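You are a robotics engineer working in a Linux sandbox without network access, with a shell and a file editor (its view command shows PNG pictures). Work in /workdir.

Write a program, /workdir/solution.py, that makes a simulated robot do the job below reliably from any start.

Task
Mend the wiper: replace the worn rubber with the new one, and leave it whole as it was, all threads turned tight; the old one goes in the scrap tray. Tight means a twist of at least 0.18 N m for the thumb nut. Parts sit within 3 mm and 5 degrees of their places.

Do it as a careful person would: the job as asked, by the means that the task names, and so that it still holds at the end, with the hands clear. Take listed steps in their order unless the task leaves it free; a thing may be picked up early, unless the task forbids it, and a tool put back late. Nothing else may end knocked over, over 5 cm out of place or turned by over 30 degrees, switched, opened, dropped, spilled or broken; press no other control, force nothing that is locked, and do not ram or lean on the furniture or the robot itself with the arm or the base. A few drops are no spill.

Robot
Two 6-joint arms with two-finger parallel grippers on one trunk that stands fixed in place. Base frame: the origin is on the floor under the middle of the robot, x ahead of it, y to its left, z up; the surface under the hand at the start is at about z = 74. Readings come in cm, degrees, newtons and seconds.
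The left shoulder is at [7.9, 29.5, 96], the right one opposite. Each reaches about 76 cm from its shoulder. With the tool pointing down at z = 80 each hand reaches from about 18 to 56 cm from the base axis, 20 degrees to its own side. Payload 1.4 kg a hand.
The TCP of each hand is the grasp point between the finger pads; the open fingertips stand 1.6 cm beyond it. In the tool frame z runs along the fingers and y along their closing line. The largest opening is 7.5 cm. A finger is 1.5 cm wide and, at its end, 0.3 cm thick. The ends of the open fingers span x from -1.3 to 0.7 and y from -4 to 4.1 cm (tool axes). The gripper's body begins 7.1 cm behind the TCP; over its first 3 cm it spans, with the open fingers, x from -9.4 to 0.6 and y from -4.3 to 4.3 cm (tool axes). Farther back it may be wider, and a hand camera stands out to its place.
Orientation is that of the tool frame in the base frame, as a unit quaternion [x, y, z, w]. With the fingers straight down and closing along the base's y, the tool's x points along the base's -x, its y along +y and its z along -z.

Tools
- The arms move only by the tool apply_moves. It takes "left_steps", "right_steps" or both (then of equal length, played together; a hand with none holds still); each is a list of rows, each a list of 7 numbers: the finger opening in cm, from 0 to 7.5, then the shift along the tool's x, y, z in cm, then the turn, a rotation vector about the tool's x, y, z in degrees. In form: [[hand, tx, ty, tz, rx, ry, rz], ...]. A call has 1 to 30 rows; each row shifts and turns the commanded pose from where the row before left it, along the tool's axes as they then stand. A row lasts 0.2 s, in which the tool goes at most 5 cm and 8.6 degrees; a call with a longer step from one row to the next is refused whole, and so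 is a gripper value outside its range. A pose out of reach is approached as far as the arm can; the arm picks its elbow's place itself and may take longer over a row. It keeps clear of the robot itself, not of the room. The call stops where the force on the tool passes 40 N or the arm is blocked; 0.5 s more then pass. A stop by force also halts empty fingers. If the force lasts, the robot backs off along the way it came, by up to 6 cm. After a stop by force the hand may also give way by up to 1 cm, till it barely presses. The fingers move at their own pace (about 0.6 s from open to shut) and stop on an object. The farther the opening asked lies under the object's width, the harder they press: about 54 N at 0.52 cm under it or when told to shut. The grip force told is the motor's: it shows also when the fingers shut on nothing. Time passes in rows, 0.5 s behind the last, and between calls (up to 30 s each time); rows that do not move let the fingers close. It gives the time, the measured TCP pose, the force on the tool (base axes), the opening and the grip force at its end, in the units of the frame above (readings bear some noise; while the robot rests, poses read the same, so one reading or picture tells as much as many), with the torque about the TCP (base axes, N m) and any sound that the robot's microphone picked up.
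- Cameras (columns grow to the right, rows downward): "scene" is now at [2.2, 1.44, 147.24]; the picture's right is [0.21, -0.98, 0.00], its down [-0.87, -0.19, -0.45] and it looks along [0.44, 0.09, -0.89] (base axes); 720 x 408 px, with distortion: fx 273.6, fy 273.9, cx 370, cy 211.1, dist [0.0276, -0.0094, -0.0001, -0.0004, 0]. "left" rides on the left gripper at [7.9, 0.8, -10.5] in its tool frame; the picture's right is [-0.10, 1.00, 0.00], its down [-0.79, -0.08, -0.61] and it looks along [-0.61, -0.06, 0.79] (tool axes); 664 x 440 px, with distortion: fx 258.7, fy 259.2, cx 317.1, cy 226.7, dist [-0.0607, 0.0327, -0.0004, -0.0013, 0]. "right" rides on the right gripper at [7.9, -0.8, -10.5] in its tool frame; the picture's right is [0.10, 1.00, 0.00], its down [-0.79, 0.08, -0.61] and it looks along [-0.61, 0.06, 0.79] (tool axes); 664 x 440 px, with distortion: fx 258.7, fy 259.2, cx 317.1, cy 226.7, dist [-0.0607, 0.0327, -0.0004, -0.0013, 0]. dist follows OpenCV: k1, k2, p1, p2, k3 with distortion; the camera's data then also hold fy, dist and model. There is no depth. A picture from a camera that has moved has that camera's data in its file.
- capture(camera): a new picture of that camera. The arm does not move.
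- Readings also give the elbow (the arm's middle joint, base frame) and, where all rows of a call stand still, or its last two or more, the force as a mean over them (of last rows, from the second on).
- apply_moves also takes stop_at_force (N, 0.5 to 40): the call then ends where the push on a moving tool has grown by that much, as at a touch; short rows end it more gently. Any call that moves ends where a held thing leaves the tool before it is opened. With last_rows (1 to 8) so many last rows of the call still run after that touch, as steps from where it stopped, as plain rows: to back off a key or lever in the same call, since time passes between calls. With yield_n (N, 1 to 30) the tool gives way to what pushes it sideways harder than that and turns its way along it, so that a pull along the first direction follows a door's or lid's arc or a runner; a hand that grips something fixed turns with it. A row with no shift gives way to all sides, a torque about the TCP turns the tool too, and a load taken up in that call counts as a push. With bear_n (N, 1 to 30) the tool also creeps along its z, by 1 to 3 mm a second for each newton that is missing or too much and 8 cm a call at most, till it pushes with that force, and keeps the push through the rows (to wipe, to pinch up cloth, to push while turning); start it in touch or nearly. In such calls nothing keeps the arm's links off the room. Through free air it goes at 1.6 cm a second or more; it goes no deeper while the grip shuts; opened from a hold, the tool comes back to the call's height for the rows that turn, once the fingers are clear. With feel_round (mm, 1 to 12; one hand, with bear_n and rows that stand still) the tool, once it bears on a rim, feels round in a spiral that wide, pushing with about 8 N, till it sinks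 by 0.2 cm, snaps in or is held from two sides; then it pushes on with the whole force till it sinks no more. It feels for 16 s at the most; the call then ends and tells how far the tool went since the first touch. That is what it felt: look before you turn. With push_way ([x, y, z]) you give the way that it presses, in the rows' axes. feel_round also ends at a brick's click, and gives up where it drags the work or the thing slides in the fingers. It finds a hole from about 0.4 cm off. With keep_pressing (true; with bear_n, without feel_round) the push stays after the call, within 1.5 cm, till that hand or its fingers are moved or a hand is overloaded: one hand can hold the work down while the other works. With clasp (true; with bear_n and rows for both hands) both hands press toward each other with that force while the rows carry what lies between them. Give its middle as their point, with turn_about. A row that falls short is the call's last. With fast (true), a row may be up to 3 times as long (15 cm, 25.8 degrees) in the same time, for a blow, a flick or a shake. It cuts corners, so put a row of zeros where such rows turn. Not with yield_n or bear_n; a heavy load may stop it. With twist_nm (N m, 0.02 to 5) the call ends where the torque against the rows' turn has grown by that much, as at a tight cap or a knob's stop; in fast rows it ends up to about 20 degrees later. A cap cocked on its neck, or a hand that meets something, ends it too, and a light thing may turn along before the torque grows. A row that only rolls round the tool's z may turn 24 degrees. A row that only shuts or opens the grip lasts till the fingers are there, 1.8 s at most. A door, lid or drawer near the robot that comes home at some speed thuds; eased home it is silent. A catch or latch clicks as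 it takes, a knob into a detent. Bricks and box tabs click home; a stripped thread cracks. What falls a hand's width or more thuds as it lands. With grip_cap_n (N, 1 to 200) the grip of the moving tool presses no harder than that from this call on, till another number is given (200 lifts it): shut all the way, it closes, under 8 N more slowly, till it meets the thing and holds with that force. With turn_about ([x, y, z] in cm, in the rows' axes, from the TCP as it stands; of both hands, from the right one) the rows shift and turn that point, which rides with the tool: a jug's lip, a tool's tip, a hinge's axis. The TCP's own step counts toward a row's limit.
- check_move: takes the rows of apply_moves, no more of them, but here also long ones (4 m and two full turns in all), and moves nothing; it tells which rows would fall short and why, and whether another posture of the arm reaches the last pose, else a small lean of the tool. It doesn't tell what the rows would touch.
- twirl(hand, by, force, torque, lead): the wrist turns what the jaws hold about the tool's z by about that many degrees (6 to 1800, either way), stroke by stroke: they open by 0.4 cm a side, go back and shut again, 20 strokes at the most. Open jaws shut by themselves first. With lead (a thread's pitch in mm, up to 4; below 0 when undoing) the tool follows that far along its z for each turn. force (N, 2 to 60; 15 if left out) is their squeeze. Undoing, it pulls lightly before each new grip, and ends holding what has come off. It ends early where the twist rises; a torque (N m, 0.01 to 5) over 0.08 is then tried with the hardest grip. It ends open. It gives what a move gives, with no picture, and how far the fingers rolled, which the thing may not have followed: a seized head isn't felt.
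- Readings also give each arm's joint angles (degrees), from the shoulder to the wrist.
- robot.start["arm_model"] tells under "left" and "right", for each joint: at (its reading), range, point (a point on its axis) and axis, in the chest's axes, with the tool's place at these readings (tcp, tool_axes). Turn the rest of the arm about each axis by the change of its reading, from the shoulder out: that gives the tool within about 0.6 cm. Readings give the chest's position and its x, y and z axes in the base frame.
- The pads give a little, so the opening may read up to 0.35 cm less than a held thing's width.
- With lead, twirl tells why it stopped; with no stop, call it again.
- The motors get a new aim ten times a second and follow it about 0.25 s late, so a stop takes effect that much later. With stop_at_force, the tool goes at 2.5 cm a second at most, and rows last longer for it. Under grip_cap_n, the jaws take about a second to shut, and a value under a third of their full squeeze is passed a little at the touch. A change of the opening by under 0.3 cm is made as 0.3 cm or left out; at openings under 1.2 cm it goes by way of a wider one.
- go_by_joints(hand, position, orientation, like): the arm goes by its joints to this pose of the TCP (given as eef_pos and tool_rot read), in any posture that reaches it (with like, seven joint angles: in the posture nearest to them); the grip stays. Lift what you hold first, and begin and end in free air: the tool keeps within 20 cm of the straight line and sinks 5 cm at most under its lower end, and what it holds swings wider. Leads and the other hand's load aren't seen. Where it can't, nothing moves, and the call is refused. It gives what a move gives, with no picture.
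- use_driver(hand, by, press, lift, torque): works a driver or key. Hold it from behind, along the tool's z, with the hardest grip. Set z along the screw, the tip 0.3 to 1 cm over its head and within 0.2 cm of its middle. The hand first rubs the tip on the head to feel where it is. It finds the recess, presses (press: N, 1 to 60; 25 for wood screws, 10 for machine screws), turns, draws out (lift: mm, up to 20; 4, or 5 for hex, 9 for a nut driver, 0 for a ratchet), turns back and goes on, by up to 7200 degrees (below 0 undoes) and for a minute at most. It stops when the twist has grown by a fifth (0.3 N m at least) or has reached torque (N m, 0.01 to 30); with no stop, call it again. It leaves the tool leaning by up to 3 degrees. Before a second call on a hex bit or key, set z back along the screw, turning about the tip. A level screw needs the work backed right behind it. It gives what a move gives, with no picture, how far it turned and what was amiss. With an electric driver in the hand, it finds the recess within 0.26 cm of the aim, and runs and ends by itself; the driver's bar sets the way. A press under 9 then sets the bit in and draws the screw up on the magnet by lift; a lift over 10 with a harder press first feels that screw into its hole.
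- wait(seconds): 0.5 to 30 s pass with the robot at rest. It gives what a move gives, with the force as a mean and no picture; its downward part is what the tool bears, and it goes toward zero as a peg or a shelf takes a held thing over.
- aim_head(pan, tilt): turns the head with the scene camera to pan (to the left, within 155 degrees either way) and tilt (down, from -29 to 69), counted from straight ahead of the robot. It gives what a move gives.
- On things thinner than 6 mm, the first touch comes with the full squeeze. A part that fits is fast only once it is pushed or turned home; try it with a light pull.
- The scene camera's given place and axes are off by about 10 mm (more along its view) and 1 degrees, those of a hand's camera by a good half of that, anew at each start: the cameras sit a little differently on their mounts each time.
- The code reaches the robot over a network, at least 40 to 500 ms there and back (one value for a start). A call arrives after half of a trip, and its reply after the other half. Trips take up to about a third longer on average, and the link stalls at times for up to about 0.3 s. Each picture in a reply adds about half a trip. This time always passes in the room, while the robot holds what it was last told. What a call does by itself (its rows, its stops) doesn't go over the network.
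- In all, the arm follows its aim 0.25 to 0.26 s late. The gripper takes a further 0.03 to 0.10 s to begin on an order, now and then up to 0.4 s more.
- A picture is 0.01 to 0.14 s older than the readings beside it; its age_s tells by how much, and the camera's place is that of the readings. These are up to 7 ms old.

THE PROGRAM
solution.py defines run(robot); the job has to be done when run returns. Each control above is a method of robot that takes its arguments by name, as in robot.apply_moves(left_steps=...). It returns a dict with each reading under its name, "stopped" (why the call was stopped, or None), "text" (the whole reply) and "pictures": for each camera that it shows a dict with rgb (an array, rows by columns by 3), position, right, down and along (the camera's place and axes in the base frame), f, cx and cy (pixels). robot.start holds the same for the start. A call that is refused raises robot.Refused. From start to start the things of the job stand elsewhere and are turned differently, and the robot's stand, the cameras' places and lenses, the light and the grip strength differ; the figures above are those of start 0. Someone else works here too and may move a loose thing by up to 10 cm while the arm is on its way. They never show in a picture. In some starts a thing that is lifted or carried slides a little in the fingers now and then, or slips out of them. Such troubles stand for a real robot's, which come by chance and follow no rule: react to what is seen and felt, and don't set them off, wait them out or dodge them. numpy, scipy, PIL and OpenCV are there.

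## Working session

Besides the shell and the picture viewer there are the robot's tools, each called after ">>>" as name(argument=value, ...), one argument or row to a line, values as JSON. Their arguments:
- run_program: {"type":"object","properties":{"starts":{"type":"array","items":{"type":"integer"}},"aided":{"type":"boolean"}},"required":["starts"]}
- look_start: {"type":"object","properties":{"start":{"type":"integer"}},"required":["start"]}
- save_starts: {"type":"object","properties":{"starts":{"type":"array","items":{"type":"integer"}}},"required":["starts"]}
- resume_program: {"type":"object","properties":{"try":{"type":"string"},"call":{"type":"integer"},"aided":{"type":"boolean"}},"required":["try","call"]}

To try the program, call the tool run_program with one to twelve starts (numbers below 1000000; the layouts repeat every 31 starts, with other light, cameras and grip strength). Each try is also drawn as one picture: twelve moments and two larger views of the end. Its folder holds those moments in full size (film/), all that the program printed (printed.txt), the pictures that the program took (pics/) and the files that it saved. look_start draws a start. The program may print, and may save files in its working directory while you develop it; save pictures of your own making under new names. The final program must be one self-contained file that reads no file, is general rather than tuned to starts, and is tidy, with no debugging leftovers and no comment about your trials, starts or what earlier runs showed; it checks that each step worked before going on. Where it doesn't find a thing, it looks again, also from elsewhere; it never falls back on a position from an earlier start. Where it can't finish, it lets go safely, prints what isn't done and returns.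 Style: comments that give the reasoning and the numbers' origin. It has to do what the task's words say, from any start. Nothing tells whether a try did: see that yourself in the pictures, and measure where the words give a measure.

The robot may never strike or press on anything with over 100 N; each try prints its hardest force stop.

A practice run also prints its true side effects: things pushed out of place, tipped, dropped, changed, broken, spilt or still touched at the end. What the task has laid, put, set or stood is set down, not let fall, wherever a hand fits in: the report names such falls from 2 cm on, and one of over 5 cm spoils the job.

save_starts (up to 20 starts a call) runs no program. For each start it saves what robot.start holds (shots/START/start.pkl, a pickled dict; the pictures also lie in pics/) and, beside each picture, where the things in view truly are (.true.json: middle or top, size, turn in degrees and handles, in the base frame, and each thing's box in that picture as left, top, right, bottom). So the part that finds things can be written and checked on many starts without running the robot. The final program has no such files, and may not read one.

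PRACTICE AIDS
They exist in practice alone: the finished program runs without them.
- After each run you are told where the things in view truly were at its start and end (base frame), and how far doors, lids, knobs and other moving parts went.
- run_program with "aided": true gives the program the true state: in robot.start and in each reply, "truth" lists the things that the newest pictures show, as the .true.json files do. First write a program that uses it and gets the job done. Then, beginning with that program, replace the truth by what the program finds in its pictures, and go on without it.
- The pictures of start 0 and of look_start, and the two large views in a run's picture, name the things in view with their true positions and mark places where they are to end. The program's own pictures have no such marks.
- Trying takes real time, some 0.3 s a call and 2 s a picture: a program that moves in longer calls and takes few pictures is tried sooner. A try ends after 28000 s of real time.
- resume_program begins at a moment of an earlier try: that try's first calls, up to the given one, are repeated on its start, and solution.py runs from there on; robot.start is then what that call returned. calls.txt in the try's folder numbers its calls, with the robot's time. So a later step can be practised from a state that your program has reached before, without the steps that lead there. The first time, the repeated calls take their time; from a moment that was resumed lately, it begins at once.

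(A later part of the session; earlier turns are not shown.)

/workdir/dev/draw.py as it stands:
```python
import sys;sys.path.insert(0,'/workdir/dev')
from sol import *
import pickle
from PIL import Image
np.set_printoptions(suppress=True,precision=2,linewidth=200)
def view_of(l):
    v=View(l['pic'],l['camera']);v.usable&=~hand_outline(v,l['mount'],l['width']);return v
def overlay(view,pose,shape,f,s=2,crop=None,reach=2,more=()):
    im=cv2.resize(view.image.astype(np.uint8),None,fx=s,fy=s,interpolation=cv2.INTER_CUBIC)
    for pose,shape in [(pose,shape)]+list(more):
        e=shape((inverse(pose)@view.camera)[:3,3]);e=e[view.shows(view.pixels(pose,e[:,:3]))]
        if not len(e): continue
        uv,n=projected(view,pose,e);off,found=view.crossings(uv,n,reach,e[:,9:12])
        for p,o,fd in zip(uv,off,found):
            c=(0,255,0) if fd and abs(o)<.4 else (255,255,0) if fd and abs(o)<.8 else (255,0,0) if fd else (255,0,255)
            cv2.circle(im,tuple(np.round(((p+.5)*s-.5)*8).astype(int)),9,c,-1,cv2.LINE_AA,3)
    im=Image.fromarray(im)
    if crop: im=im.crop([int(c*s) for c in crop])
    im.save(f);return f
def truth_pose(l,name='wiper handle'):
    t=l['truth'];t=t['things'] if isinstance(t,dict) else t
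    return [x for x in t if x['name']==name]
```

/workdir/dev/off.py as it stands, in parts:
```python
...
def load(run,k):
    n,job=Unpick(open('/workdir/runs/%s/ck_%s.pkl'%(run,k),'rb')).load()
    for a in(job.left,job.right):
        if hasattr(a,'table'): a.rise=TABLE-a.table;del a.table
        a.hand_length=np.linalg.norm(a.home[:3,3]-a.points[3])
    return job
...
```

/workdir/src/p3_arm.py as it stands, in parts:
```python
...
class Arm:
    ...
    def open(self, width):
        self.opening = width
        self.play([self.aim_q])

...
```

```bash
cd /workdir; cat src/p3_arm.py src/p0_geometry.py
```

```text
# ---------------------------------------------------------------------------------------------
# Arms
# ---------------------------------------------------------------------------------------------

JOINTS = [0, 1, 3, 4, 5, 6]      # the third reading belongs to a joint that this arm lacks
ELBOW, ROLL = 2, 5

# The joints as measured on this robot, in degrees of command ahead of the reading.
SAG = np.array([0, -0.17, -0.2, 0, 0, -0.08])               # middle of the friction band
SLIDING = np.array([0.36, 1.3, 0.75, 0.8, 0.6, 0.58])       # lead that keeps a joint going
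BREAKAWAY = np.array([0.52, 1.45, 1.05, 0.95, 0.88, 0.8])   # lead that starts it
PULSE_GAIN = np.array([0.55, 1.1, 1.0, 0.8, 0.7, 0.7])      # travel per degree of lead beyond that
LEAST_STEP = np.array([0.06, 0.15, 0.25, 0.1, 0.08, 0.08])  # scatter of the smallest step
STIFFNESS = np.array([1.4, 1.4, 1.4, 0.175, 0.175, 0.175])  # N m per degree
JOINT_SETS = [np.array(s, bool) for s in itertools.product((0, 1), repeat=6) if any(s)]

# The outermost points of a hand in tool axes: the corners of its body, the heel of its fingers
# and its camera. They stay over the table, and ahead of the robot's body, which ends at x = 16
# (as check_move tells) and would block the view.
HAND = np.array([*itertools.product((-9.4, 0.6), (-6.3, 6.3), [-7.1]), (-8, 0, -4), (9.6, 0, -9.2)])
BODY_FRONT = 17

FINGERTIP = 1.6     # the fingertips stand this far beyond the TCP
HOVER = 0.5         # a landing starts this high, clear of the heights' errors
WIDE_OPEN = 7.5
FULL_GRIP = 200     # the grip cap that lifts the cap


class Arm:
    """One arm, steered in joint space.

    Its joints are soft, stick by a degree or so, and read some degrees off their true angles.
    So the arm keeps a model of itself with these offsets, plans joint angles with it, leads each
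    joint by its friction, and turns the result into rows. `pose` is the tool's true pose as far
    as the model knows it.
    """

    def __init__(self, robot, name):
        self.robot, self.name = robot, name
        self.side = 1 if name == "left" else -1
        model, chest = robot.start["arm_model"][name], np.array(robot.start["chest position"])
        self.zero = np.array(model["at"])[JOINTS]
        self.limits = np.array(model["range"])[JOINTS]
        self.points = np.array(model["point"])[JOINTS] + chest
        self.axes = np.array(model["axis"])[JOINTS]
        self.axes /= np.linalg.norm(self.axes, axis=1)[:, None]
        self.home = frame(Rotation.from_matrix(np.array(model["tool_axes"]).T).as_matrix(),
                          np.array(model["tcp"]) + chest)
        self.base = self.points[0, :2]
        self.hand_length = np.linalg.norm(self.home[:3, 3] - self.points[3])
        self.offsets, self.rise = np.zeros(6), 0.0      # true angles and height over the read ones
        self.read(robot.start)
        self.aim_q, self.aim_pose = self.q, self.chain(self.q)[0]    # what the motors were told
        self.anchored = self.parked = False
        self.load = self.held = None        # the thing carried, and its pose in the tool's frame
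        self.opening = WIDE_OPEN
        self.mount = inverse(self.aim_pose) @ View(robot.start["pictures"][name]).camera

    # --- kinematics ---

    def chain(self, q):
        """Tool pose at these joint angles, and its Jacobian (cm and degrees per degree)."""
        T, axes, points = np.eye(4), [], []
        for axis, point, angle in zip(self.axes, self.points, q - self.zero):
            axes.append(T[:3, :3] @ axis)
            points.append(apply(T, point))
            R = rotation(axis * angle)
            T = T @ frame(R, point - R @ point)
        T = T @ self.home
        linear = np.radians(np.cross(axes, T[:3, 3] - np.array(points)))
        return T, np.vstack([linear.T, np.array(axes).T])

    def fk(self, q):
        return raised(self.chain(q + self.offsets)[0], self.rise)

    def jacobian(self, q):
        return self.chain(q + self.offsets)[1]

    def ik(self, T, q):
        q = np.array(q, float)
        for _ in range(25):
            A, J = self.chain(q + self.offsets)
            error = gap(raised(A, self.rise), T)
            if np.abs(error).max() < 1e-3:
                break
            step = np.linalg.solve(J.T @ J + 1e-5 * np.eye(6), J.T @ error)
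            q += step * min(1, 20 / np.abs(step).max())
        return q

    def bearing(self, p):
        return np.degrees(np.arctan2(p[1] - self.base[1], p[0] - self.base[0]))

    def facing(self, pose):
        """A level pose at the same place, with its x pointing away from the shoulder."""
        return lying(pose[:3, 3], self.bearing(pose[:2, 3]))

    def posture(self, T, roll=None):
        """Elbow-up joint angles for a pose with the fingers roughly down."""
        bearing = self.bearing(T[:2, 3])
        if roll is None:
            roll = self.side * wrap(yaw_of(T) - bearing)
        return self.ik(T, [-self.side * bearing, 30, 100, 50, 90, roll])

    def reaches(self, T, elbow=48):
        """Whether the arm gets to this pose with its elbow bent this much, with room to spare in
        its joints, and clear of the table and of the robot's body."""
        q = self.posture(T)
        clear = apply(self.chain(q)[0], HAND)[:, 0].min() > BODY_FRONT and \
            apply(T, HAND)[:, 2].min() > TABLE + 0.2
        inside = (q > self.limits[:, 0] + 5).all() and (q < self.limits[:, 1] - 5).all()
        return clear and inside and elbow < q[ELBOW] < 145 and np.abs(gap(self.fk(q), T)).max() < 0.05

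    def yaw_at_roll(self, p, roll, pitch=0):
        """The tool's yaw at point p when the last joint stands at `roll`."""
        yaw = self.bearing(p) + self.side * roll
        for _ in range(5):
            yaw += 0.9 * self.side * (roll - self.posture(down(p, yaw, pitch), roll)[ROLL])
        return yaw

    def way(self, q, T, step, swing):
        """Poses from the joint angles q to T that turn the way round which the last joint allows.

        It is the wrist that goes straight, for that keeps the whole way within reach.
        """
        A, change = self.fk(q), self.posture(T) - q
        yaw = self.side * (change[ROLL] - change[0])
        g = gap(A, frame(rotation((0, 0, -yaw)) @ T[:3, :3], T[:3, 3]))
        n = max(1, int(np.ceil(max(np.linalg.norm(g[:3]) / step,
                                   (abs(yaw) + np.linalg.norm(g[3:])) / swing))))
        poses = []
        for t in np.arange(1, n + 1) / n:
            pose = moved(moved(A, g * t), np.r_[0, 0, 0, 0, 0, yaw * t])
            pose[:2, 3] += self.hand_length * (pose[:2, 2] - (1 - t) * A[:2, 2] - t * T[:2, 2])
            poses.append(pose)
        return poses

    # --- readings and rows ---

    def read(self, reply):
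        """Take in a reply. The TCP reads finer than the joints do, so it refines their angles."""
        q = np.array(reply[self.name + "_joint angles"])[JOINTS]
        told = frame(Rotation.from_quat(reply[self.name + "_tool_rot"]).as_matrix(),
                     reply[self.name + "_eef_pos"])
        T, J = self.chain(q)
        weight = np.array([100, 100, 100, 15, 15, 15])      # inverse rounding of the readings
        self.q = q + np.linalg.lstsq(np.vstack([J * weight[:, None], 25 * np.eye(6)]),
                                     np.r_[gap(T, told) * weight, np.zeros(6)], rcond=None)[0]
        self.width = reply[self.name + "_gripper_width"]
        self.twist = reply[self.name + "_moment"][2]
        return reply

    @property
    def pose(self):
        return self.fk(self.q)

    @property
    def holds_load(self):
        """The pads and a rubber give 0.35 cm between them; jaws much narrower than that are empty."""
        return self.load is not None and self.width > self.load.width - 0.9

    def play(self, aims, **options):
        """Send joint aims as rows, one aim a row. Returns whether all of them ran."""
        aims = np.array(aims)
        if (aims < self.limits[:, 0]).any() or (aims > self.limits[:, 1]).any():
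            raise Stuck(f"the {self.name} arm cannot reach that far")
        for k in range(0, len(aims), 30):
            rows = []
            for q in aims[k:k + 30]:
                # Rows count to 0.01 and add up, so the aim is tracked as rounded.
                step = to_vector(inverse(self.aim_pose) @ self.chain(q)[0]).round(2)
                rows.append([float(self.opening), *step.tolist()])
                self.aim_q, self.aim_pose = q, self.aim_pose @ from_vector(step)
            reply = self.read(self.robot.apply_moves(**{self.name + "_steps": rows}, **options))
            if reply["stopped"] or "out of reach" in reply["text"]:
                self.aim_q, self.aim_pose = self.q, self.chain(self.q)[0]
                self.anchored = False
                if self.load:
                    raise Stuck(f"the {self.name} hand is stopped or has lost the {self.load.name}")
                return False
        return True

    def anchor(self):
        """After a stop of either arm the motors' aim is only roughly known; a pose in the base
        frame fixes it."""
        q = self.ik(raised(self.pose, 0.5), self.q)
        T = self.chain(q)[0]
        position = T[:3, 3].round(2)
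        quaternion = Rotation.from_matrix(T[:3, :3]).as_quat().round(3)
        try:
            self.read(self.robot.go_by_joints(hand=self.name, position=position.tolist(),
                                              orientation=quaternion.tolist()))
        except self.robot.Refused:
            return
        self.aim_q, self.aim_pose = q, frame(Rotation.from_quat(quaternion).as_matrix(), position)
        self.anchored = True

    # --- moves ---

    def ease(self, aims):
        """Play the aims, slowly where the arm is nearly straight: with the elbow under 45 degrees
        the forearm falls behind its reading, by centimetres, if it turns over 10 degrees a second."""
        eased = [self.aim_q]
        for q in aims:
            last = eased[-1]
            most = np.interp(min(q[ELBOW], last[ELBOW]), (38, 55), (2, 14))      # degrees a row
            n = max(1, int(np.ceil(abs(q[ELBOW] - last[ELBOW]) / most)))
            eased += [last + (q - last) * t for t in np.arange(1, n + 1) / n]
        return self.play(eased[1:], fast=True)

    def move(self, *poses, step=3.0):
        """Through free air by straight lines; good to about a centimetre."""
        aims = [self.aim_q]
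        for T in poses:
            for A in self.way(aims[-1], T, step, 4 * step):
                aims.append(self.ik(A, aims[-1]))
        return self.ease(aims[1:])

    def follow(self, poses, press=0.0, rest=True):
        """Along a path with each joint led by its friction; good to 1 or 2 mm.

        `press` is a downward force. It is made of joint torques, because a lower aim would
        also bend the soft wrist sideways.
        """
        q, goal, lead, aims = self.q, self.q, np.zeros(6), []
        for T in poses:
            q = self.ik(T, q)
            going = np.abs(q - goal) > 0.6 * LEAST_STEP
            lead = np.where(going, np.sign(q - goal), lead)
            goal = np.where(going, q, goal)
            torque = -press * np.degrees(self.jacobian(q)[2]) / 100
            aims.append(goal + SAG + lead * SLIDING + torque / STIFFNESS)
        if rest:
            aims += [aims[-1], q + SAG]
        return self.ease(aims)

    def glide(self, T, step=0.4, **options):
        return self.follow(self.way(self.q, T, step, 7.5 * step), **options)

    def sink(self, depth):
        """Straight down by this much, or till the push grows by more than friction accounts for."""
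        poses = self.way(self.q, raised(self.pose, -depth), 0.4, 3)
        self.play([self.ik(T, self.q) for T in poses], stop_at_force=15)

    def relax(self):
        """Aim where the arm is: it stops pushing, and its links no longer bend."""
        self.play([self.q + SAG], fast=True)

    def open(self, width):
        self.opening = width
        self.play([self.aim_q])

    def grip(self, force=FULL_GRIP):
        self.opening = 0.0
        self.play([self.aim_q], grip_cap_n=force)

    def trim(self, miss, tries=10):
        """Pulse single joints until every entry of miss(q) lies within 1.

        A sticking joint cannot creep, but a short lead beyond its breakaway makes it jump by a
        known amount. Each jump scatters, so as few joints as will do are used.
        """
        breakaway, joints = np.array([BREAKAWAY, BREAKAWAY]), np.arange(6)
        for _ in range(tries):
            q, error = self.q, miss(self.q)
            if np.abs(error).max() < 1:
                return True
            J = np.array([(error - miss(q + d)) / 0.02 for d in 0.02 * np.eye(6)]).T
            leverage, plans = (J ** 2).sum(0), []
            for used in JOINT_SETS:
                A, step = J[:, used], np.zeros(6)
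                step[used] = np.linalg.solve(A.T @ A + np.diag(0.02 * leverage[used] + 0.05),
                                             A.T @ error)
                scatter = (leverage * (LEAST_STEP ** 2 + (0.15 * step) ** 2))[used].sum()
                plans.append((((error - J @ step) ** 2).sum() + scatter, step))
            step = min(plans, key=lambda plan: plan[0])[1]
            sign, size, upward = np.sign(step), np.abs(step), (step > 0).astype(int)
            lead = breakaway[upward, joints] + size + np.minimum(size, 1.5) * (0.9 / PULSE_GAIN - 1)
            self.play([q + SAG + sign * lead] * 2 + [q + SAG + step], fast=True)
            # Friction differs from place to place: learn from how far each joint went.
            went = (self.q - q) * sign
            better = np.clip(0.5 * (0.9 * size - went) / PULSE_GAIN, -0.25, 0.25)
            breakaway[upward, joints] += np.abs(sign) * np.where(went < 0.3 * size,
                                                                 0.15 * BREAKAWAY, better)
        return np.abs(miss(self.q)).max() < 1

    def settle(self, T, within):
        """Bring the tool to T; `within` holds the tolerances of shift and turn in base axes."""
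        return self.trim(lambda q: gap(self.fk(q), T) / within)

    def nod(self, dz):
        """Lower or lift the tool by the shoulder alone. The other joints stay stuck as they
        are, which makes this the arm's one move that repeats to a few tenths of a millimetre."""
        q, step = self.q, np.zeros(6)
        step[1] = dz / self.jacobian(q)[2, 1]
        lead, n = np.sign(step) * SLIDING, int(np.ceil(abs(dz) / 0.2))
        aims = [q + SAG + lead + step * t for t in np.arange(1, n + 1) / n]
        self.play(aims + [aims[-1], q + SAG + step], fast=True)

    def poise(self, held, goal, hover, within):
        """Hover where a nod takes the frame `held` (in the tool's frame) to the pose `goal`."""
        def height(q):
            return (self.fk(q) @ held)[2, 3]

        def miss(q):
            landed, tick = q.copy(), np.array([0, 0.1, 0, 0, 0, 0])
            for _ in range(2):
                z = height(landed)
                landed += tick * (goal[2, 3] - z) / (height(landed + tick) - z)
            error = gap(self.fk(landed) @ held, goal)
            error[2] = goal[2, 3] + hover - height(q)
            return error / within
        return self.trim(miss)

    def land(self, held, goal, within, press=4.0):
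        """Nod the frame `held` down on the goal and so far beyond that it presses with this force
        if something is there. Returns the height over the goal at which it came to rest."""
        self.poise(held, goal, HOVER, within)
        lever = self.jacobian(self.q)[2, 1]
        depth = press * np.degrees(lever) / 100 / STIFFNESS[1] * lever
        self.nod(goal[2, 3] - depth - (self.pose @ held)[2, 3])
        return (self.pose @ held)[2, 3] - goal[2, 3]

    # --- the hand's camera ---

    def picture(self):
        return self.robot.capture(camera=self.name)["pictures"][self.name]

    def look(self):
        view = View(self.picture(), self.pose @ self.mount)
        view.usable &= ~hand_outline(view, self.mount, self.width)
        return view
"""Mend the wiper: swap its worn rubber for the new one and screw it together again.

Units are cm, degrees, N and N m. Poses are 4 x 4 matrices, in the base frame unless named
otherwise. The wiper's own frame lies on the table midway between its two studs: x runs along
the wiper, y points to its grip and z up. The rubbers and the clamp bar carry that same frame
with them, so a part is in its place when its pose equals the wiper's.
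"""
import contextlib
import itertools

import cv2
import numpy as np
from scipy.optimize import least_squares
from scipy.spatial.transform import Rotation

TABLE = 74.0        # height of the table top, from the robot's description


class Stuck(Exception):
    """A step has gone wrong; the text says how."""


def first(choices, lack):
    """The first of the choices; `lack` says what is wrong if there is none."""
    for choice in choices:
        return choice
    raise Stuck(lack)


# ---------------------------------------------------------------------------------------------
# Poses
# ---------------------------------------------------------------------------------------------

def rotation(vector):
    """Rotation matrix of a rotation vector in degrees."""
    return cv2.Rodrigues(np.radians(np.asarray(vector, float)))[0]


def rotation_vector(R):
    return np.degrees(Rotation.from_matrix(R).as_rotvec())


def frame(R=np.eye(3), p=(0, 0, 0)):
    T = np.eye(4)
    T[:3, :3], T[:3, 3] = R, p
    return T


def shift(x=0, y=0, z=0):
    return frame(p=(x, y, z))


def turn(x=0, y=0, z=0):
    return frame(rotation((x, y, z)))


def inverse(T):
    return frame(T[:3, :3].T, -T[:3, :3].T @ T[:3, 3])


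def apply(T, points):
    return np.asarray(points, float) @ T[:3, :3].T + T[:3, 3]


def from_vector(x):
    """Pose of six numbers: a shift and a rotation vector."""
    return frame(rotation(x[3:]), x[:3])


def to_vector(T):
    return np.r_[T[:3, 3], rotation_vector(T[:3, :3])]


def gap(A, B):
    """Shift and turn, in base axes, that lead from pose A to pose B."""
    return np.r_[B[:3, 3] - A[:3, 3], rotation_vector(B[:3, :3] @ A[:3, :3].T)]


def moved(A, g):
    """Pose A after the shift and turn g, in base axes."""
    return frame(rotation(g[3:]) @ A[:3, :3], A[:3, 3] + g[:3])


def raised(T, dz):
    return shift(z=dz) @ T


def wrap(angle):
    return (angle + 180) % 360 - 180


def yaw_of(T):
    """Heading of a pose, read from its y axis; for a tool that is the closing line."""
    return np.degrees(np.arctan2(-T[0, 1], T[1, 1]))


def lying(p, yaw):
    return frame(rotation((0, 0, yaw)), p)


def levelled(T):
    return lying(T[:3, 3], yaw_of(T))


def down(p, yaw, pitch=0, lean=0):
    """Tool pose with the fingers down. At yaw 0 the camera is on the robot's side of them.

    Pitch tips the tool about its closing line (below 0 the fingers point away from the camera,
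    which gains reach); lean tips it sideways.
    """
    return lying(p, yaw) @ turn(y=180) @ turn(x=lean) @ turn(y=pitch)
```

```bash
cd /workdir; cat src/p1_camera.py; cat dev/build.py; cat dev/ed.py; cat dev/pics.py
```

```text
# ---------------------------------------------------------------------------------------------
# Pictures, and fitting the edges of a known shape to them
# ---------------------------------------------------------------------------------------------

class View:
    """A picture with its camera's lens and pose."""

    def __init__(self, picture, camera=None):
        self.image = picture["rgb"].astype(np.float32)
        axes = np.array([picture["right"], picture["down"], picture["along"]]).T
        told = frame(Rotation.from_matrix(axes).as_matrix(), picture["position"])
        self.camera = told if camera is None else camera
        self.focal = np.array([picture["f"], picture.get("fy", picture["f"])])
        self.centre = np.array([picture["cx"], picture["cy"]])
        self.distortion = np.array(picture.get("dist", np.zeros(5)), float)
        self.usable = np.zeros(self.image.shape[:2], bool)
        self.usable[4:-4, 4:-4] = True

    def pixels(self, pose, points):
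        """Pixels of points given in the frame `pose`; those far out of sight land outside."""
        return self.through_lens(apply(inverse(self.camera) @ pose, points))

    def through_lens(self, points):
        x, y = np.moveaxis(points[..., :2] / np.maximum(points[..., 2:], 0.01), -1, 0)
        k1, k2, p1, p2, k3 = self.distortion
        r = np.minimum(x * x + y * y, 3.0)      # the lens's polynomial ends with the picture
        return np.stack([x * k + 2 * p1 * x * y + p2 * (r + 2 * x * x),
                         y * k + p1 * (r + 2 * y * y) + 2 * p2 * x * y], -1) * self.focal + self.centre

    def shows(self, uv):
        height, width = self.usable.shape
        return self.usable[np.clip(uv[..., 1], 0, height - 1).astype(int),
                           np.clip(uv[..., 0], 0, width - 1).astype(int)]

    def hide(self, pose, box):
        """Leave out the pixels that a box at this pose covers."""
        points = list(itertools.product(np.linspace(*box[:, 0], 12), *box.T[1:]))
        outline = cv2.convexHull(self.pixels(pose, points).round().astype(np.int32))
        mask = cv2.fillConvexPoly(np.zeros(self.usable.shape, np.uint8), outline, 1)
        self.usable &= cv2.dilate(mask, np.ones((9, 9), np.uint8)) == 0

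    def sample(self, uv, image=None):
        uv = np.clip(uv, -10, 5000).astype(np.float32)
        return cv2.remap(self.image if image is None else image, uv[..., 0], uv[..., 1],
                         cv2.INTER_CUBIC, borderMode=cv2.BORDER_REPLICATE)

    def crossings(self, uv, normal, reach, colour):
        """Along each normal, where the image falls most steeply in the given colour.

        A colour of zeros takes any change. Returns the offsets in pixels, and which were found.
        """
        s = np.arange(-reach - 1, reach + 1.01, 0.5)
        across, along = s[None, :, None] * normal[:, None], normal[:, None, ::-1] * [-1, 1]
        profile = sum(self.sample(uv[:, None] + across + k * along) for k in (-1, 0, 1)) / 3
        change, s = (profile[:, :-3] - profile[:, 3:]) / 1.5, (s[:-3] + s[3:]) / 2
        colour = np.broadcast_to(colour, (len(uv), 3))
        slope = np.where(colour.any(1)[:, None], np.einsum("ijk,ik->ij", change, colour),
                         np.linalg.norm(change, axis=2) / np.sqrt(3))
        inner = slope[:, 1:-1]
        peak = (inner >= slope[:, :-2]) & (inner > slope[:, 2:]) & (inner > 0)
        merit = np.sqrt(np.where(peak, inner, 0)) * np.exp(-0.5 * (s[1:-1] / reach) ** 2)
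        k, i = merit.argmax(1) + 1, np.arange(len(uv))
        before, at, after = slope[i, k - 1], slope[i, k], slope[i, k + 1]
        offset = s[k] + 0.25 * (before - after) / np.minimum(before - 2 * at + after, -1e-6)
        return offset, peak.any(1) & (at > 3)       # 3 levels a pixel stand clear of the grain


# An edge is a row of 13 numbers: a point, the edge's direction, the direction that leads off the
# thing, the colour in which the thing stands out from what lies beside it, and the number of the
# loose part that it belongs to (0 for none).
PLAY = (0.08, 0.08, 0.6)     # how far a loose part lies off in x, y and yaw: its holes' clearance


def segment(a, b, outward, colour, spacing=1.0):
    a, b = np.array(a, float), np.array(b, float)
    n = max(2, int(np.linalg.norm(b - a) / spacing))
    points = a + ((np.arange(n) + 0.5) / n)[:, None] * (b - a)
    return np.c_[points, np.tile(np.r_[b - a, outward, colour, 0], (n, 1))]


def circle(centre, radius, colour, n):
    angle = np.arange(n) * 2 * np.pi / n
    c, s, zero = np.cos(angle), np.sin(angle), np.zeros(n)
    return np.c_[centre + radius * np.c_[c, s, zero], -s, c, zero, c, s, zero,
                 np.tile(colour, (n, 1)), zero]


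def loose(edges, part):
    return np.c_[edges[:, :12], np.full(len(edges), part)]


def with_play(edges, play):
    """The edges with the two loose parts shifted and turned by these six numbers."""
    x, y, yaw = np.r_[0, 0, 0, play].reshape(3, 3)[edges[:, 12].astype(int)].T
    edges = edges.copy()
    edges[:, :2] += np.c_[x, y] + np.radians(yaw)[:, None] * edges[:, 1::-1] * [-1, 1]
    return edges


def top_edges(box, colour):
    (x0, y0, _), (x1, y1, z) = box
    return np.vstack([segment((x0, y0, z), (x1, y0, z), (0, -1, 0), colour),
                      segment((x0, y1, z), (x1, y1, z), (0, 1, 0), colour),
                      segment((x0, y0, z), (x0, y1, z), (-1, 0, 0), colour, 0.3),
                      segment((x1, y0, z), (x1, y1, z), (1, 0, 0), colour, 0.3)])


def silhouette(box, eye, colour):
    """The edges of a box that part a face turned to the eye from one turned away."""
    edges = []
    for i, sj, sk in itertools.product(range(3), (0, 1), (0, 1)):
        j, k = (i + 1) % 3, (i + 2) % 3
        a, outward = box[0].copy(), np.zeros(3)
        a[j], a[k], outward[j], outward[k] = box[sj, j], box[sk, k], 2 * sj - 1, 2 * sk - 1
        b = a.copy()
        b[i] = box[1, i]
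        facing = (eye - a) * outward > 0
        if facing[j] != facing[k]:
            edges.append(segment(a, b, outward, colour, 1.0 if i == 0 else 0.3))
    return np.vstack(edges)


def unhidden(edges, eye, boxes):
    """The edges that none of the boxes hides from the eye."""
    for box in boxes:
        ray = eye - edges[:, :3]
        t = (box[:, None] - edges[:, :3]) / np.where(np.abs(ray) < 1e-9, 1e-9, ray)
        enter, leave = t.min(0).max(1), t.max(0).min(1)
        edges = edges[~((leave > enter + 1e-4) & (leave > 0.01) & (enter < 1))]
    return edges


def projected(view, pose, edges):
    """Pixels of the edge points, and there the unit normals that lead off the thing."""
    uv = view.pixels(pose, edges[:, :3])
    along = view.pixels(pose, edges[:, :3] + 1e-3 * edges[:, 3:6]) - uv
    off = view.pixels(pose, edges[:, :3] + 1e-2 * edges[:, 6:9]) - uv
    normal = along[:, ::-1] * [1, -1] / (np.linalg.norm(along, axis=1)[:, None] + 1e-12)
    return uv, normal * np.where((normal * off).sum(1) < 0, -1, 1)[:, None]


class Fit:
    """The pose at which a shape's edges fall on the edges in a view.

    `shape(eye)` gives the edges to be seen from an eye in the shape's frame, `spread` how far
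    the pose may lie from the guess (shift and turn, in its own axes). `share` is the part of the
    edge points that found their edge.
    """

    def __init__(self, view, shape, guess, spread, reaches=(8, 6, 4, 3, 2, 2, 1.5), begin=(0, 0, 0)):
        def pixels(x):
            return view.pixels(guess @ from_vector(x[:6]), with_play(edges, x[6:])[:, :3])

        x, prior = np.r_[begin, np.zeros(9)], np.diag(1 / np.r_[spread, PLAY, PLAY] ** 2)
        self.pose, self.share, self.merit = guess, 0.0, 0.0
        self.count, self.play = 0, np.zeros(6)   #DEV
        for reach in reaches:
            pose = guess @ from_vector(x[:6])
            edges = shape((inverse(pose) @ view.camera)[:3, 3])
            edges = edges[view.shows(pixels(x))]
            if len(edges) < 8:
                return
            uv, normal = projected(view, pose, with_play(edges, x[6:]))
            J = np.array([((pixels(x + d) - uv) * normal).sum(1) / 1e-3 for d in 1e-3 * np.eye(12)]).T
            offset, found = view.crossings(uv, normal, reach, edges[:, 9:12])
            step, scale = np.zeros(12), max(0.4, reach / 4)
            for _ in range(4):      # neighbouring points err together, so each counts as 1.4 px off
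                weight = found / (1 + ((offset - J @ step) / scale) ** 2) / max(1.4, scale) ** 2
                certainty = J.T @ (J * weight[:, None]) + prior
                step = np.linalg.solve(certainty, J.T @ (weight * offset) - prior @ x)
            x += step
        good = found & (np.abs(offset - J @ step) < 0.8)
        self.pose, self.covariance = guess @ from_vector(x[:6]), np.linalg.inv(certainty)[:6, :6]
        self.share, self.merit = good.mean(), good.mean() * good.sum()
        self.count, self.play = good.sum(), x[6:]   #DEV


def best_fit(view, shape, guess, spread):
    """Long edges draw a fit in sideways but not lengthwise, so begin it anew at steps that way."""
    fits = [Fit(view, shape, guess, spread)]
    if 0.25 < fits[0].share < 0.88:
        change = inverse(guess) @ fits[0].pose
        aligned = guess @ lying(change[:3, 3] * [1, 1, 0], yaw_of(change))
        fits += [Fit(view, shape, aligned @ shift(x), spread) for x in np.arange(-3, 3.1, 0.5)]
    return max(fits, key=lambda fit: fit.merit)


def scan(view, shape, guess, span, swing):
    """Of level poses round the guess, the one at which the shape's edges meet most contrast."""
    edges = shape((inverse(guess) @ view.camera)[:3, 3])
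    light = cv2.GaussianBlur(np.log(view.image.mean(2) + 10), (0, 0), 1.0)
    steps, best = np.arange(-span, span + 0.01, 0.05 + span / 50), (-1, guess)
    shifts = np.array(list(itertools.product(steps, steps, [0])))
    for yaw in np.arange(-swing, swing + 0.01, 0.5 + swing / 20):
        pose = guess @ turn(z=yaw)
        normal, uv = projected(view, pose, edges)[1], view.pixels(pose, edges[:, :3] + shifts[:, None])
        contrast = np.abs(view.sample(uv + normal, light) - view.sample(uv - normal, light))
        score = (np.sqrt(np.minimum(contrast, 0.15)) * view.shows(uv)).sum(1)
        if score.max() > best[0]:
            best = (score.max(), pose @ shift(*shifts[score.argmax()]))
    return best[1]


# A finger's outline as the hand's camera sees it, measured in its pictures: tool axes, with y
# counted from the finger's pad.
FINGER = np.array([[-3.985, 0.172, -2.331], [-1.758, 0.02, 0.128], [-0.465, 0.013, 1.537],
                   [0.544, 0.022, 1.565], [0.637, 0.265, 1.556], [0.623, 0.763, -1.161],
                   [0.62, 2.295, -4.808]])


def hand_outline(view, mount, width):
    """The pixels that the gripper itself covers, with a margin."""
    mask, to_camera = np.zeros(view.usable.shape, np.uint8), inverse(mount)
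    finger = np.vstack([[-8, 0, -4], FINGER, [0.6, 3, -6.5]]) + [0, width / 2, 0]
    finger = np.vstack([finger, [0.6, 0, -6.5], [-8, 0, -6.5]])
    for side in (1, -1):
        uv = view.through_lens(apply(to_camera, finger * [1, side, 1]))
        cv2.fillPoly(mask, [uv.round().astype(np.int32)], 1)
    mask[int(view.through_lens(apply(to_camera, [0.6, 0, -5.8]))[1]):] = 1
    return cv2.dilate(mask, np.ones((7, 7), np.uint8)) > 0


def fit_mount(picture, mount, width):
    """The camera's true pose on the hand, from where it sees the fingers; and the fit's share."""
    view, edges = View(picture, mount), []
    for side in (1, -1):
        outline = (FINGER + [0, width / 2, 0]) * [1, side, 1]
        for a, b, n in zip(outline[:-1], outline[1:], (10, 6, 4, 2, 8, 10)):
            points = a + np.linspace(0.15, 0.85, n)[:, None] * (b - a)
            outward = side * np.cross(b - a, a - mount[:3, 3])
            edges.append(np.c_[points, np.tile(np.r_[b - a, outward, DARKER, 0], (n, 1))])
    edges = np.vstack(edges)
    edges[:, :3] = apply(inverse(mount), edges[:, :3])
    edges[:, 3:6], edges[:, 6:9] = edges[:, 3:6] @ mount[:3, :3], edges[:, 6:9] @ mount[:3, :3]

    # The camera may sit 5 mm off, which is many pixels: first try shifts all round.
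    light = cv2.GaussianBlur(np.log(view.image.max(2) + 10), (0, 0), 1.5)
    side_way = np.arange(-2, 2.01, 0.12)
    shifts = np.array(list(itertools.product(side_way, side_way, np.arange(-2.4, 2.41, 0.3))))
    normal, uv = projected(view, mount, edges)[1], view.through_lens(edges[:, :3] + shifts[:, None])
    step = view.sample(uv + 2.5 * normal, light) - view.sample(uv - 2.5 * normal, light)
    begin = shifts[np.clip(step, -0.3, 0.5).mean(1).argmax()]
    fit = Fit(view, lambda eye: edges, mount, (1, 1, 2, 1.4, 1.4, 1.4), (5, 3, 3, 2, 2, 1.5), begin)
    return mount @ inverse(fit.pose) @ mount, fit.share
import glob,sys,re
src=''.join(open(f).read() for f in sorted(glob.glob('/workdir/src/p*.py')))
open('/workdir/dev/sol.py','w').write(src)
plain=''.join(l for l in src.splitlines(True) if not l.strip().startswith(('note(','truth(')) and '#DEV' not in l)
open('/workdir/dev/plain.py','w').write(plain)
if len(sys.argv)>1:
    if sys.argv[1]=='final': open('/workdir/solution.py','w').write(plain)
    else: open('/workdir/solution.py','w').write(src+"\n\nimport sys; sys.path.insert(0,'/workdir/dev')\n"+open('/workdir/dev/harness.py').read()+"\n\ndef run(robot):\n    devrun(robot,"+sys.argv[1]+")\n")
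def sub(f,a,b,n=1):
    f=f if '/' in f else __import__('glob').glob('/workdir/src/'+f+'*')[0]
    s=open(f).read();assert s.count(a)>=1,('missing',a);assert n is None or s.count(a)==n,('count',s.count(a),a);open(f,'w').write(s.replace(a,b))
def between(f,a,b,new):
    f=f if '/' in f else __import__('glob').glob('/workdir/src/'+f+'*')[0]
    s=open(f).read();i=s.index(a);j=s.index(b,i+1) if b else len(s);open(f,'w').write(s[:i]+new+s[j:])
# pics.py run n1,n2 scale cols [crop]
from off import *
from mont import mont
run=sys.argv[1];L=pickle.load(open('/workdir/runs/%s/log.pkl'%run,'rb'));fs=[]
for n in map(int,sys.argv[2].split(',')):
    l=[l for l in L if l['n']==n][0];im=Image.fromarray(l['pic']['rgb'])
    if len(sys.argv)>5: im=im.crop(eval(sys.argv[5]))
    s=float(sys.argv[3]);f='/tmp/p%d.png'%n;im.resize((int(im.width*s),int(im.height*s)),Image.BICUBIC).save(f);fs.append(f)
    t=l['truth'];t=t['things'] if isinstance(t,dict) else t
    print(n,*['%s %s y%.0f t%s;'%(x['name'][:5],x['centre'],x['yaw'],x['tilt']) for x in t or [] if x['name'].startswith(('wiper','thumb','clamp','new','worn'))])
mont(fs,cols=int(sys.argv[4]))
```

```bash
cd /workdir; ls shots | head -5; python3 - <<'E'
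import json,glob
f=sorted(glob.glob('/workdir/shots/0/pics/*scene.true.json')+glob.glob('/workdir/start0/pics/*scene.true.json'))
print(f)
d=json.load(open(f[0]))
for t in (d['things'] if isinstance(d,dict) else d): print(t)
E
cat dev/harness.py; cat dev/off.py; grep -n -E "slide|slid|took|TROUBLE|cal|sight" runs/067_start2044/notes.txt | head -70
```

```text
0
1
10
11
12
['/workdir/shots/0/pics/000_scene.true.json']
{'name': 'wiper handle', 'centre': [46.7, 8.8, 75.8], 'size': [22.0, 9.2, 3.6], 'yaw': -35.0, 'tilt': 0, 'foot_top_z': [74.0, 77.6], 'box': [339, 159, 402, 222]}
{'name': 'new rubber', 'centre': [50.8, -11.7, 75.0], 'size': [22.0, 4.5, 0.9], 'yaw': -27.0, 'tilt': 0, 'foot_top_z': [74.6, 75.5], 'box': [417, 188, 450, 219]}
{'name': 'clamp bar', 'centre': [45.0, 6.4, 76.0], 'size': [22.0, 2.2, 1.0], 'yaw': -35.0, 'tilt': 0, 'foot_top_z': [75.5, 76.5], 'box': [352, 169, 410, 218]}
{'name': 'thumb nut', 'centre': [40.1, 9.9, 77.2], 'size': [2.6, 2.6, 1.5], 'yaw': -35.0, 'tilt': 0, 'foot_top_z': [76.5, 78.0], 'box': [363, 198, 372, 207]}
{'name': 'thumb nut', 'centre': [49.9, 2.9, 77.2], 'size': [2.6, 2.6, 1.5], 'yaw': -35.0, 'tilt': 0, 'foot_top_z': [76.5, 78.0], 'box': [392, 174, 401, 183]}
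{'name': 'worn rubber', 'centre': [44.4, 5.6, 75.0], 'size': [22.0, 4.5, 0.9], 'yaw': -35.0, 'tilt': 0, 'foot_top_z': [74.6, 75.5], 'box': [352, 176, 414, 224]}
{'name': 'scrap', 'top': [54.4, 27.3, 74.4], 'size': [9.4, 25.4], 'yaw': -87.0}
{'name': 'scrap tray', 'centre': [54.4, 27.3, 75.1], 'size': [10.0, 26.0, 2.2], 'yaw': -87.0, 'tilt': 0, 'foot_top_z': [74.0, 76.2], 'box': [298, 125, 346, 195]}
{'name': 'spare rubber board', 'centre': [54.5, -17.5, 74.3], 'size': [14.0, 25.0, 0.6], 'yaw': -90.0, 'tilt': 0, 'foot_top_z': [74.0, 74.6], 'box': [437, 154, 487, 223]}
import pickle,copy,traceback,os
np.set_printoptions(suppress=True,precision=2,linewidth=200)
NOTES=open('notes.txt','w');NOTES.close()
def say(*a,**k):
    with open('notes.txt','a') as f: print(*a,**k,file=f)
class Spy:
    def __init__(s,r,n=0): s.r=r;s.start=r.start;s.n=n;s.Refused=r.Refused;s.last=r.start;s.truth=None;s.t=0
    def __getattr__(s,k):
        if k.startswith('__'): raise AttributeError(k)
        f=getattr(s.r,k)
        def g(**a):
            try: r=f(**a)
            except s.Refused as e: say('   > refused',k,str(e)[:200]);s.n+=0;raise
            s.n+=1;s.last=r;s.t=r.get('time_s',s.t)
            if r.get('truth'): s.truth=r['truth']['things'] if isinstance(r['truth'],dict) else r['truth']
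            t=[l for l in r['text'].split('\n') if not l.startswith(('left_','right_','chest','head','time','left joints','right joints','stops so far'))]
            if k not in('capture','check_move') and any(t): say('   >',s.n,k,' / '.join(t)[:200])
            return r
        return g
SPY=None;LOG=[]
def note(*a): say('%d|%.0f'%(SPY.n,SPY.t),*a)
def where(e): return ' < '.join('%s:%d'%(f.name,f.lineno) for f in traceback.extract_tb(e.__traceback__)[:0:-1])
def truth(*names):
    say('   T',*['%s %s y%.0f t%s'%(x['name'][:5],x['centre'],x['yaw'],x['tilt']) for x in SPY.truth or [] if x['name'].startswith(names) and 'centre' in x],sep='; ')
_look=Arm.look
def look(arm):
    v=_look(arm);LOG.append(dict(n=SPY.n,stage=SPY.stage,arm=arm.name,q=arm.q.copy(),offsets=arm.offsets.copy(),mount=arm.mount.copy(),width=arm.width,pic=SPY.last['pictures'][arm.name],camera=v.camera,truth=SPY.last.get('truth')));return v
Arm.look=look
_sight=Bench.sight
def sight(job,arm,thing,spread=FAIR,view=None,any_way_up=False):
    view=view or arm.look();d=dict(thing=thing.name,pose=thing.pose.copy(),spread=spread,fallen=thing.fallen,hidden=arm.load and (arm.pose@arm.held,arm.load.box))
    if thing is job.wiper: d.update(rubber=thing.rubber and thing.rubber.colour,bar=thing.bar,nuts=dict(thing.nuts))
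    f=_sight(job,arm,thing,spread,view,any_way_up);d['fit']=f and (f.pose,f.share);LOG[-1].setdefault('sights',[]).append(d);return f
Bench.sight=sight
class Pick(pickle.Pickler):
    def persistent_id(s,o):
        if isinstance(o,Spy): return 'spy'
        if isinstance(o,type) and o.__module__==Arm.__module__: return o.__name__
class Unpick(pickle.Unpickler):
    def persistent_load(s,i): return SPY if i=='spy' else globals()[i]
def devrun(robot,first=None,last=None,ckpt=None,after=None,before=None):
    global SPY
    SPY=Spy(robot);SPY.stage=''
    if ckpt: SPY.n,job=Unpick(open('/workdir/runs/%s/ck_%s.pkl'%(ckpt,first),'rb')).load()
    else: job=Job(SPY)
    for a in(job.left,job.right):
        if hasattr(a,'table'): a.rise=TABLE-a.table;del a.table
        a.hand_length=np.linalg.norm(a.home[:3,3]-a.points[3])
        if not hasattr(a,'load'): a.load=None
    job.mishaps=0
    job.arms=job.left,job.right
    on=first is None
    if before: exec(before,dict(globals(),job=job,robot=SPY))
    try:
        for i,(text,f) in enumerate(job.steps()):
            on=on or i==first
            if not on: continue
            if last is not None and i>last: break
            SPY.stage=i;Pick(open('ck_%d.pkl'%i,'wb')).dump((SPY.n,job));note('==',i,text);t=job.do(f)
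            if t: print('GAVE UP',i,t);note('GAVE UP');job.do(job.withdraw);break
        else: i+=1
        Pick(open('ck_%s.pkl'%('end' if t else i),'wb')).dump((SPY.n,job));note('== end',i);SPY.stage='x'
        if last is None: job.do(job.withdraw)
        if after: exec(open('/workdir/dev/'+after).read(),dict(globals(),job=job,robot=SPY))
    except Exception as e:
        print('FAILED',SPY.stage,repr(e));note('FAILED',repr(e),' < '.join('%s:%d'%(f.name,f.lineno) for f in traceback.extract_tb(e.__traceback__)[:0:-1]))
    pickle.dump(LOG,open('log.pkl','wb'))
from draw import *
import sol
class Unpick(pickle.Unpickler):
    def persistent_load(s,i): return None if i=='spy' else getattr(sol,i)
def load(run,k):
    n,job=Unpick(open('/workdir/runs/%s/ck_%s.pkl'%(run,k),'rb')).load()
    for a in(job.left,job.right):
        if hasattr(a,'table'): a.rise=TABLE-a.table;del a.table
        a.hand_length=np.linalg.norm(a.home[:3,3]-a.points[3])
    return job
sol.note=lambda *a:None
sol.truth=lambda *a:None
9:11|17 sight wiper [ 0.15  0.44 -0.11  0.31  1.2   0.05] 0.89 146
10:14|20 sight wiper [ 0.05  0.21  0.17  0.19 -0.2   0.38] 0.88 123
11:17|24 sight wiper [-0.09 -0.07 -0.16  0.04  0.52 -0.25] 0.92 153
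12:20|28 sight wiper [ 0.01  0.01 -0.01  0.09  0.03  0.16] 0.88 145
13:20|28 cal [-0.   -0.2   0.25 -1.23  0.44  0.66  0.01  0.73  0.02  0.94] [0.01 0.04 0.06 0.11 0.08 0.11]
16:22|30 sight wiper [ 0.13 -0.01  0.02  0.02 -0.02  0.06] 0.91 149
17:22|30 slid [-18.51 -11.69  -0.02  -0.03   0.01  22.95]
19:22|30 slide left [ -0.     5.4    3.14  -0.   179.45  14.12]
20:24|36 sight wiper [-0.16 -0.21  0.07  0.26 -0.18 -0.38] 0.87 73
21:26|39 sight wiper [ 0.15  0.    0.1   0.17 -0.19 -0.29] 0.78 61
22:32|51 took wiper 0.0 [ 0.05  0.14  0.61  0.08 -0.19  0.46]
23:32|51 TROUBLE Stuck('the left hand has missed the wiper') take:1340 < slide_wiper:1632 < bring_wiper:1668
24:37|58 sight wiper [ 1.53 -0.22 -0.06 -0.43  0.43  0.33] 0.94 154
25:37|58 slid [-20.03 -11.27  -0.12  -0.01  -0.04  23.28]
27:37|58 slide left [ -0.28   5.32   3.36   1.56 169.12  17.77]
28:39|66 sight wiper [-0.14 -0.07 -0.12 -0.06  0.23  0.43] 0.85 78
29:41|69 sight wiper [ 0.2   0.03  0.16  0.32 -0.7  -0.74] 0.77 60
30:47|80 took wiper 0.07 [-0.66  0.25  0.31  0.95  1.45  0.3 ]
31:47|80 TROUBLE Stuck('the left hand has missed the wiper') take:1340 < slide_wiper:1632 < bring_wiper:1668
32:52|87 sight wiper [ 1.19 -0.27 -0.28 -0.02  0.64 -1.38] 0.96 157
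33:52|87 slid [-21.28 -10.97   0.12  -0.21  -0.25  24.98]
35:52|87 slide right [   6.8     5.58    2.94 -171.06   -1.2    45.84]
36:56|106 sight wiper [-0.53  1.6   1.96 -3.51  0.03 -3.38] 0.59 107
38:57|114 TROUBLE Stuck('the right arm is stopped on its way') travel:1154 < take:1323 < slide_wiper:1632 < bring_wiper:1668
40:60|118 TROUBLE Stuck('the right arm cannot reach that far') play:903 < ease:946 < move:954 < travel:1148 < park:1159 < use:1163 < find:1251 < slide_wiper:1622 < bring_wiper:1668
43:64|126 TROUBLE Stuck('the right arm is stopped on its way') travel:1154 < park:1159 < use:1163 < find:1251 < slide_wiper:1622 < bring_wiper:1668
44:71|140 sight wiper [ 0.33 -1.92 -2.06  3.25  0.04  3.15] 0.94 154
45:71|140 slid [-21.08 -10.64   0.22   0.06  -0.26  25.2 ]
47:71|140 slide left [ -0.     5.32   3.28  -0.   179.01  18.82]
48:73|155 sight wiper [ 0.21 -0.19  0.12 -0.23 -0.27  0.06] 0.77 65
49:75|158 sight wiper [ 0.12  0.05  0.34  0.48 -0.49 -0.54] 0.72 53
50:77|166 took wiper 0.0 [-0.28  0.32  0.38  0.38  0.48  0.74]
51:77|166 TROUBLE Stuck('the left hand has missed the wiper') take:1340 < slide_wiper:1632 < bring_wiper:1668
52:82|173 sight wiper [ 1.3  -0.12 -0.34 -0.05  0.82  1.18] 0.95 156
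53:82|173 slid [-22.7  -10.37   0.1   -0.12  -0.37  24.51]
55:82|173 slide right [   6.8     5.36    3.37 -162.61   -4.58   43.57]
56:86|196 sight wiper [-0.36  1.67  1.74 -2.75  1.7  -4.67] 0.58 105
58:87|204 TROUBLE Stuck('the right arm is stopped on its way') travel:1154 < take:1323 < slide_wiper:1632 < bring_wiper:1668
60:94|221 sight wiper [ 0.21 -2.03 -1.79  2.67 -1.71  4.45] 0.95 155
61:94|221 slid [-22.55 -10.01   0.15  -0.04  -0.34  24.74]
63:94|221 slide right [   6.8     5.36    3.37 -162.61   -4.58   43.57]
64:98|243 sight wiper [-0.28  1.76  2.04 -3.85 -0.3  -3.76] 0.58 99
65:100|249 sight wiper [ 0.64  0.11  0.42  3.83 -0.3   2.9 ] 0.63 72
66:102|254 sight wiper [-0.84 -1.02 -0.41  1.25  0.19  0.78] 0.56 58
67:109|269 took wiper 0.0 [-0.07  0.36  0.21  0.36 -0.19  0.3 ]
68:109|269 TROUBLE Stuck('the right hand has missed the wiper') take:1340 < slide_wiper:1632 < bring_wiper:1668
69:116|282 sight wiper [ 0.97 -0.51 -0.7  -0.82  0.03  6.73] 0.40 65
70:118|286 sight wiper [ 1.22 -1.57 -1.23 -2.59  0.61  5.51] 0.78 138
71:118|286 slid [-23.3   -9.28  -0.68   1.34  -0.34  19.34]
73:118|286 slide right [   6.8     5.36    3.37 -162.61   -4.58   43.57]
74:122|311 sight wiper [ 0.42  2.01  1.01 -0.82  0.63 -4.2 ] 0.52 93
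76:128|325 sight wiper [-0.31  1.36  1.56 -3.3   1.99 -6.07] 0.52 94
77:128|325 TROUBLE Stuck('the right hand cannot find the wiper') find:1256 < slide_wiper:1631 < bring_wiper:1668
78:133|337 sight wiper [-0.26 -0.49 -0.15  0.22  0.62 -0.09] 0.96 157
79:133|337 slid [-23.74  -9.26   0.15  -0.12  -0.64  18.09]
81:133|337 slide right [   6.8     5.36    3.37 -162.61   -4.58   43.57]
82:137|360 sight wiper [ 0.23  2.14  1.68 -2.42  1.63 -5.77] 0.53 96
84:143|374 sight wiper [-0.25  1.41  1.62 -3.27  1.81 -6.15] 0.54 98
85:143|374 TROUBLE Stuck('the right hand cannot find the wiper') find:1256 < slide_wiper:1631 < bring_wiper:1668
```

```bash
cd /workdir; grep -h -B3 "took wiper" runs/06[567]_*/notes.txt | grep -E "slide (left|right)|took wiper" | awk '{$1="";print}' | paste - - | grep -E "took wiper (3|0|4\.[5-9]|[5-7])" | head -90; ls -t /tmp/*.py dev/*.py | head -8
```

```text
 slide left [ -0. 5.4 3.14 -0. 179.45 14.12]	 took wiper 0.0 [ 0.05 0.14 0.61 0.08 -0.19 0.46]
 slide left [ -0.28 5.32 3.36 1.56 169.12 17.77]	 took wiper 0.07 [-0.66 0.25 0.31 0.95 1.45 0.3 ]
 slide left [ -0. 5.32 3.28 -0. 179.01 18.82]	 took wiper 0.0 [-0.28 0.32 0.38 0.38 0.48 0.74]
 took wiper 0.0 [-0.07 0.36 0.21 0.36 -0.19 0.3 ]	
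/tmp/x.py
dev/plain.py
dev/sol.py
/tmp/e4.py
/tmp/a.py
/tmp/e3.py
/tmp/final_063.py
/tmp/e2.py
```

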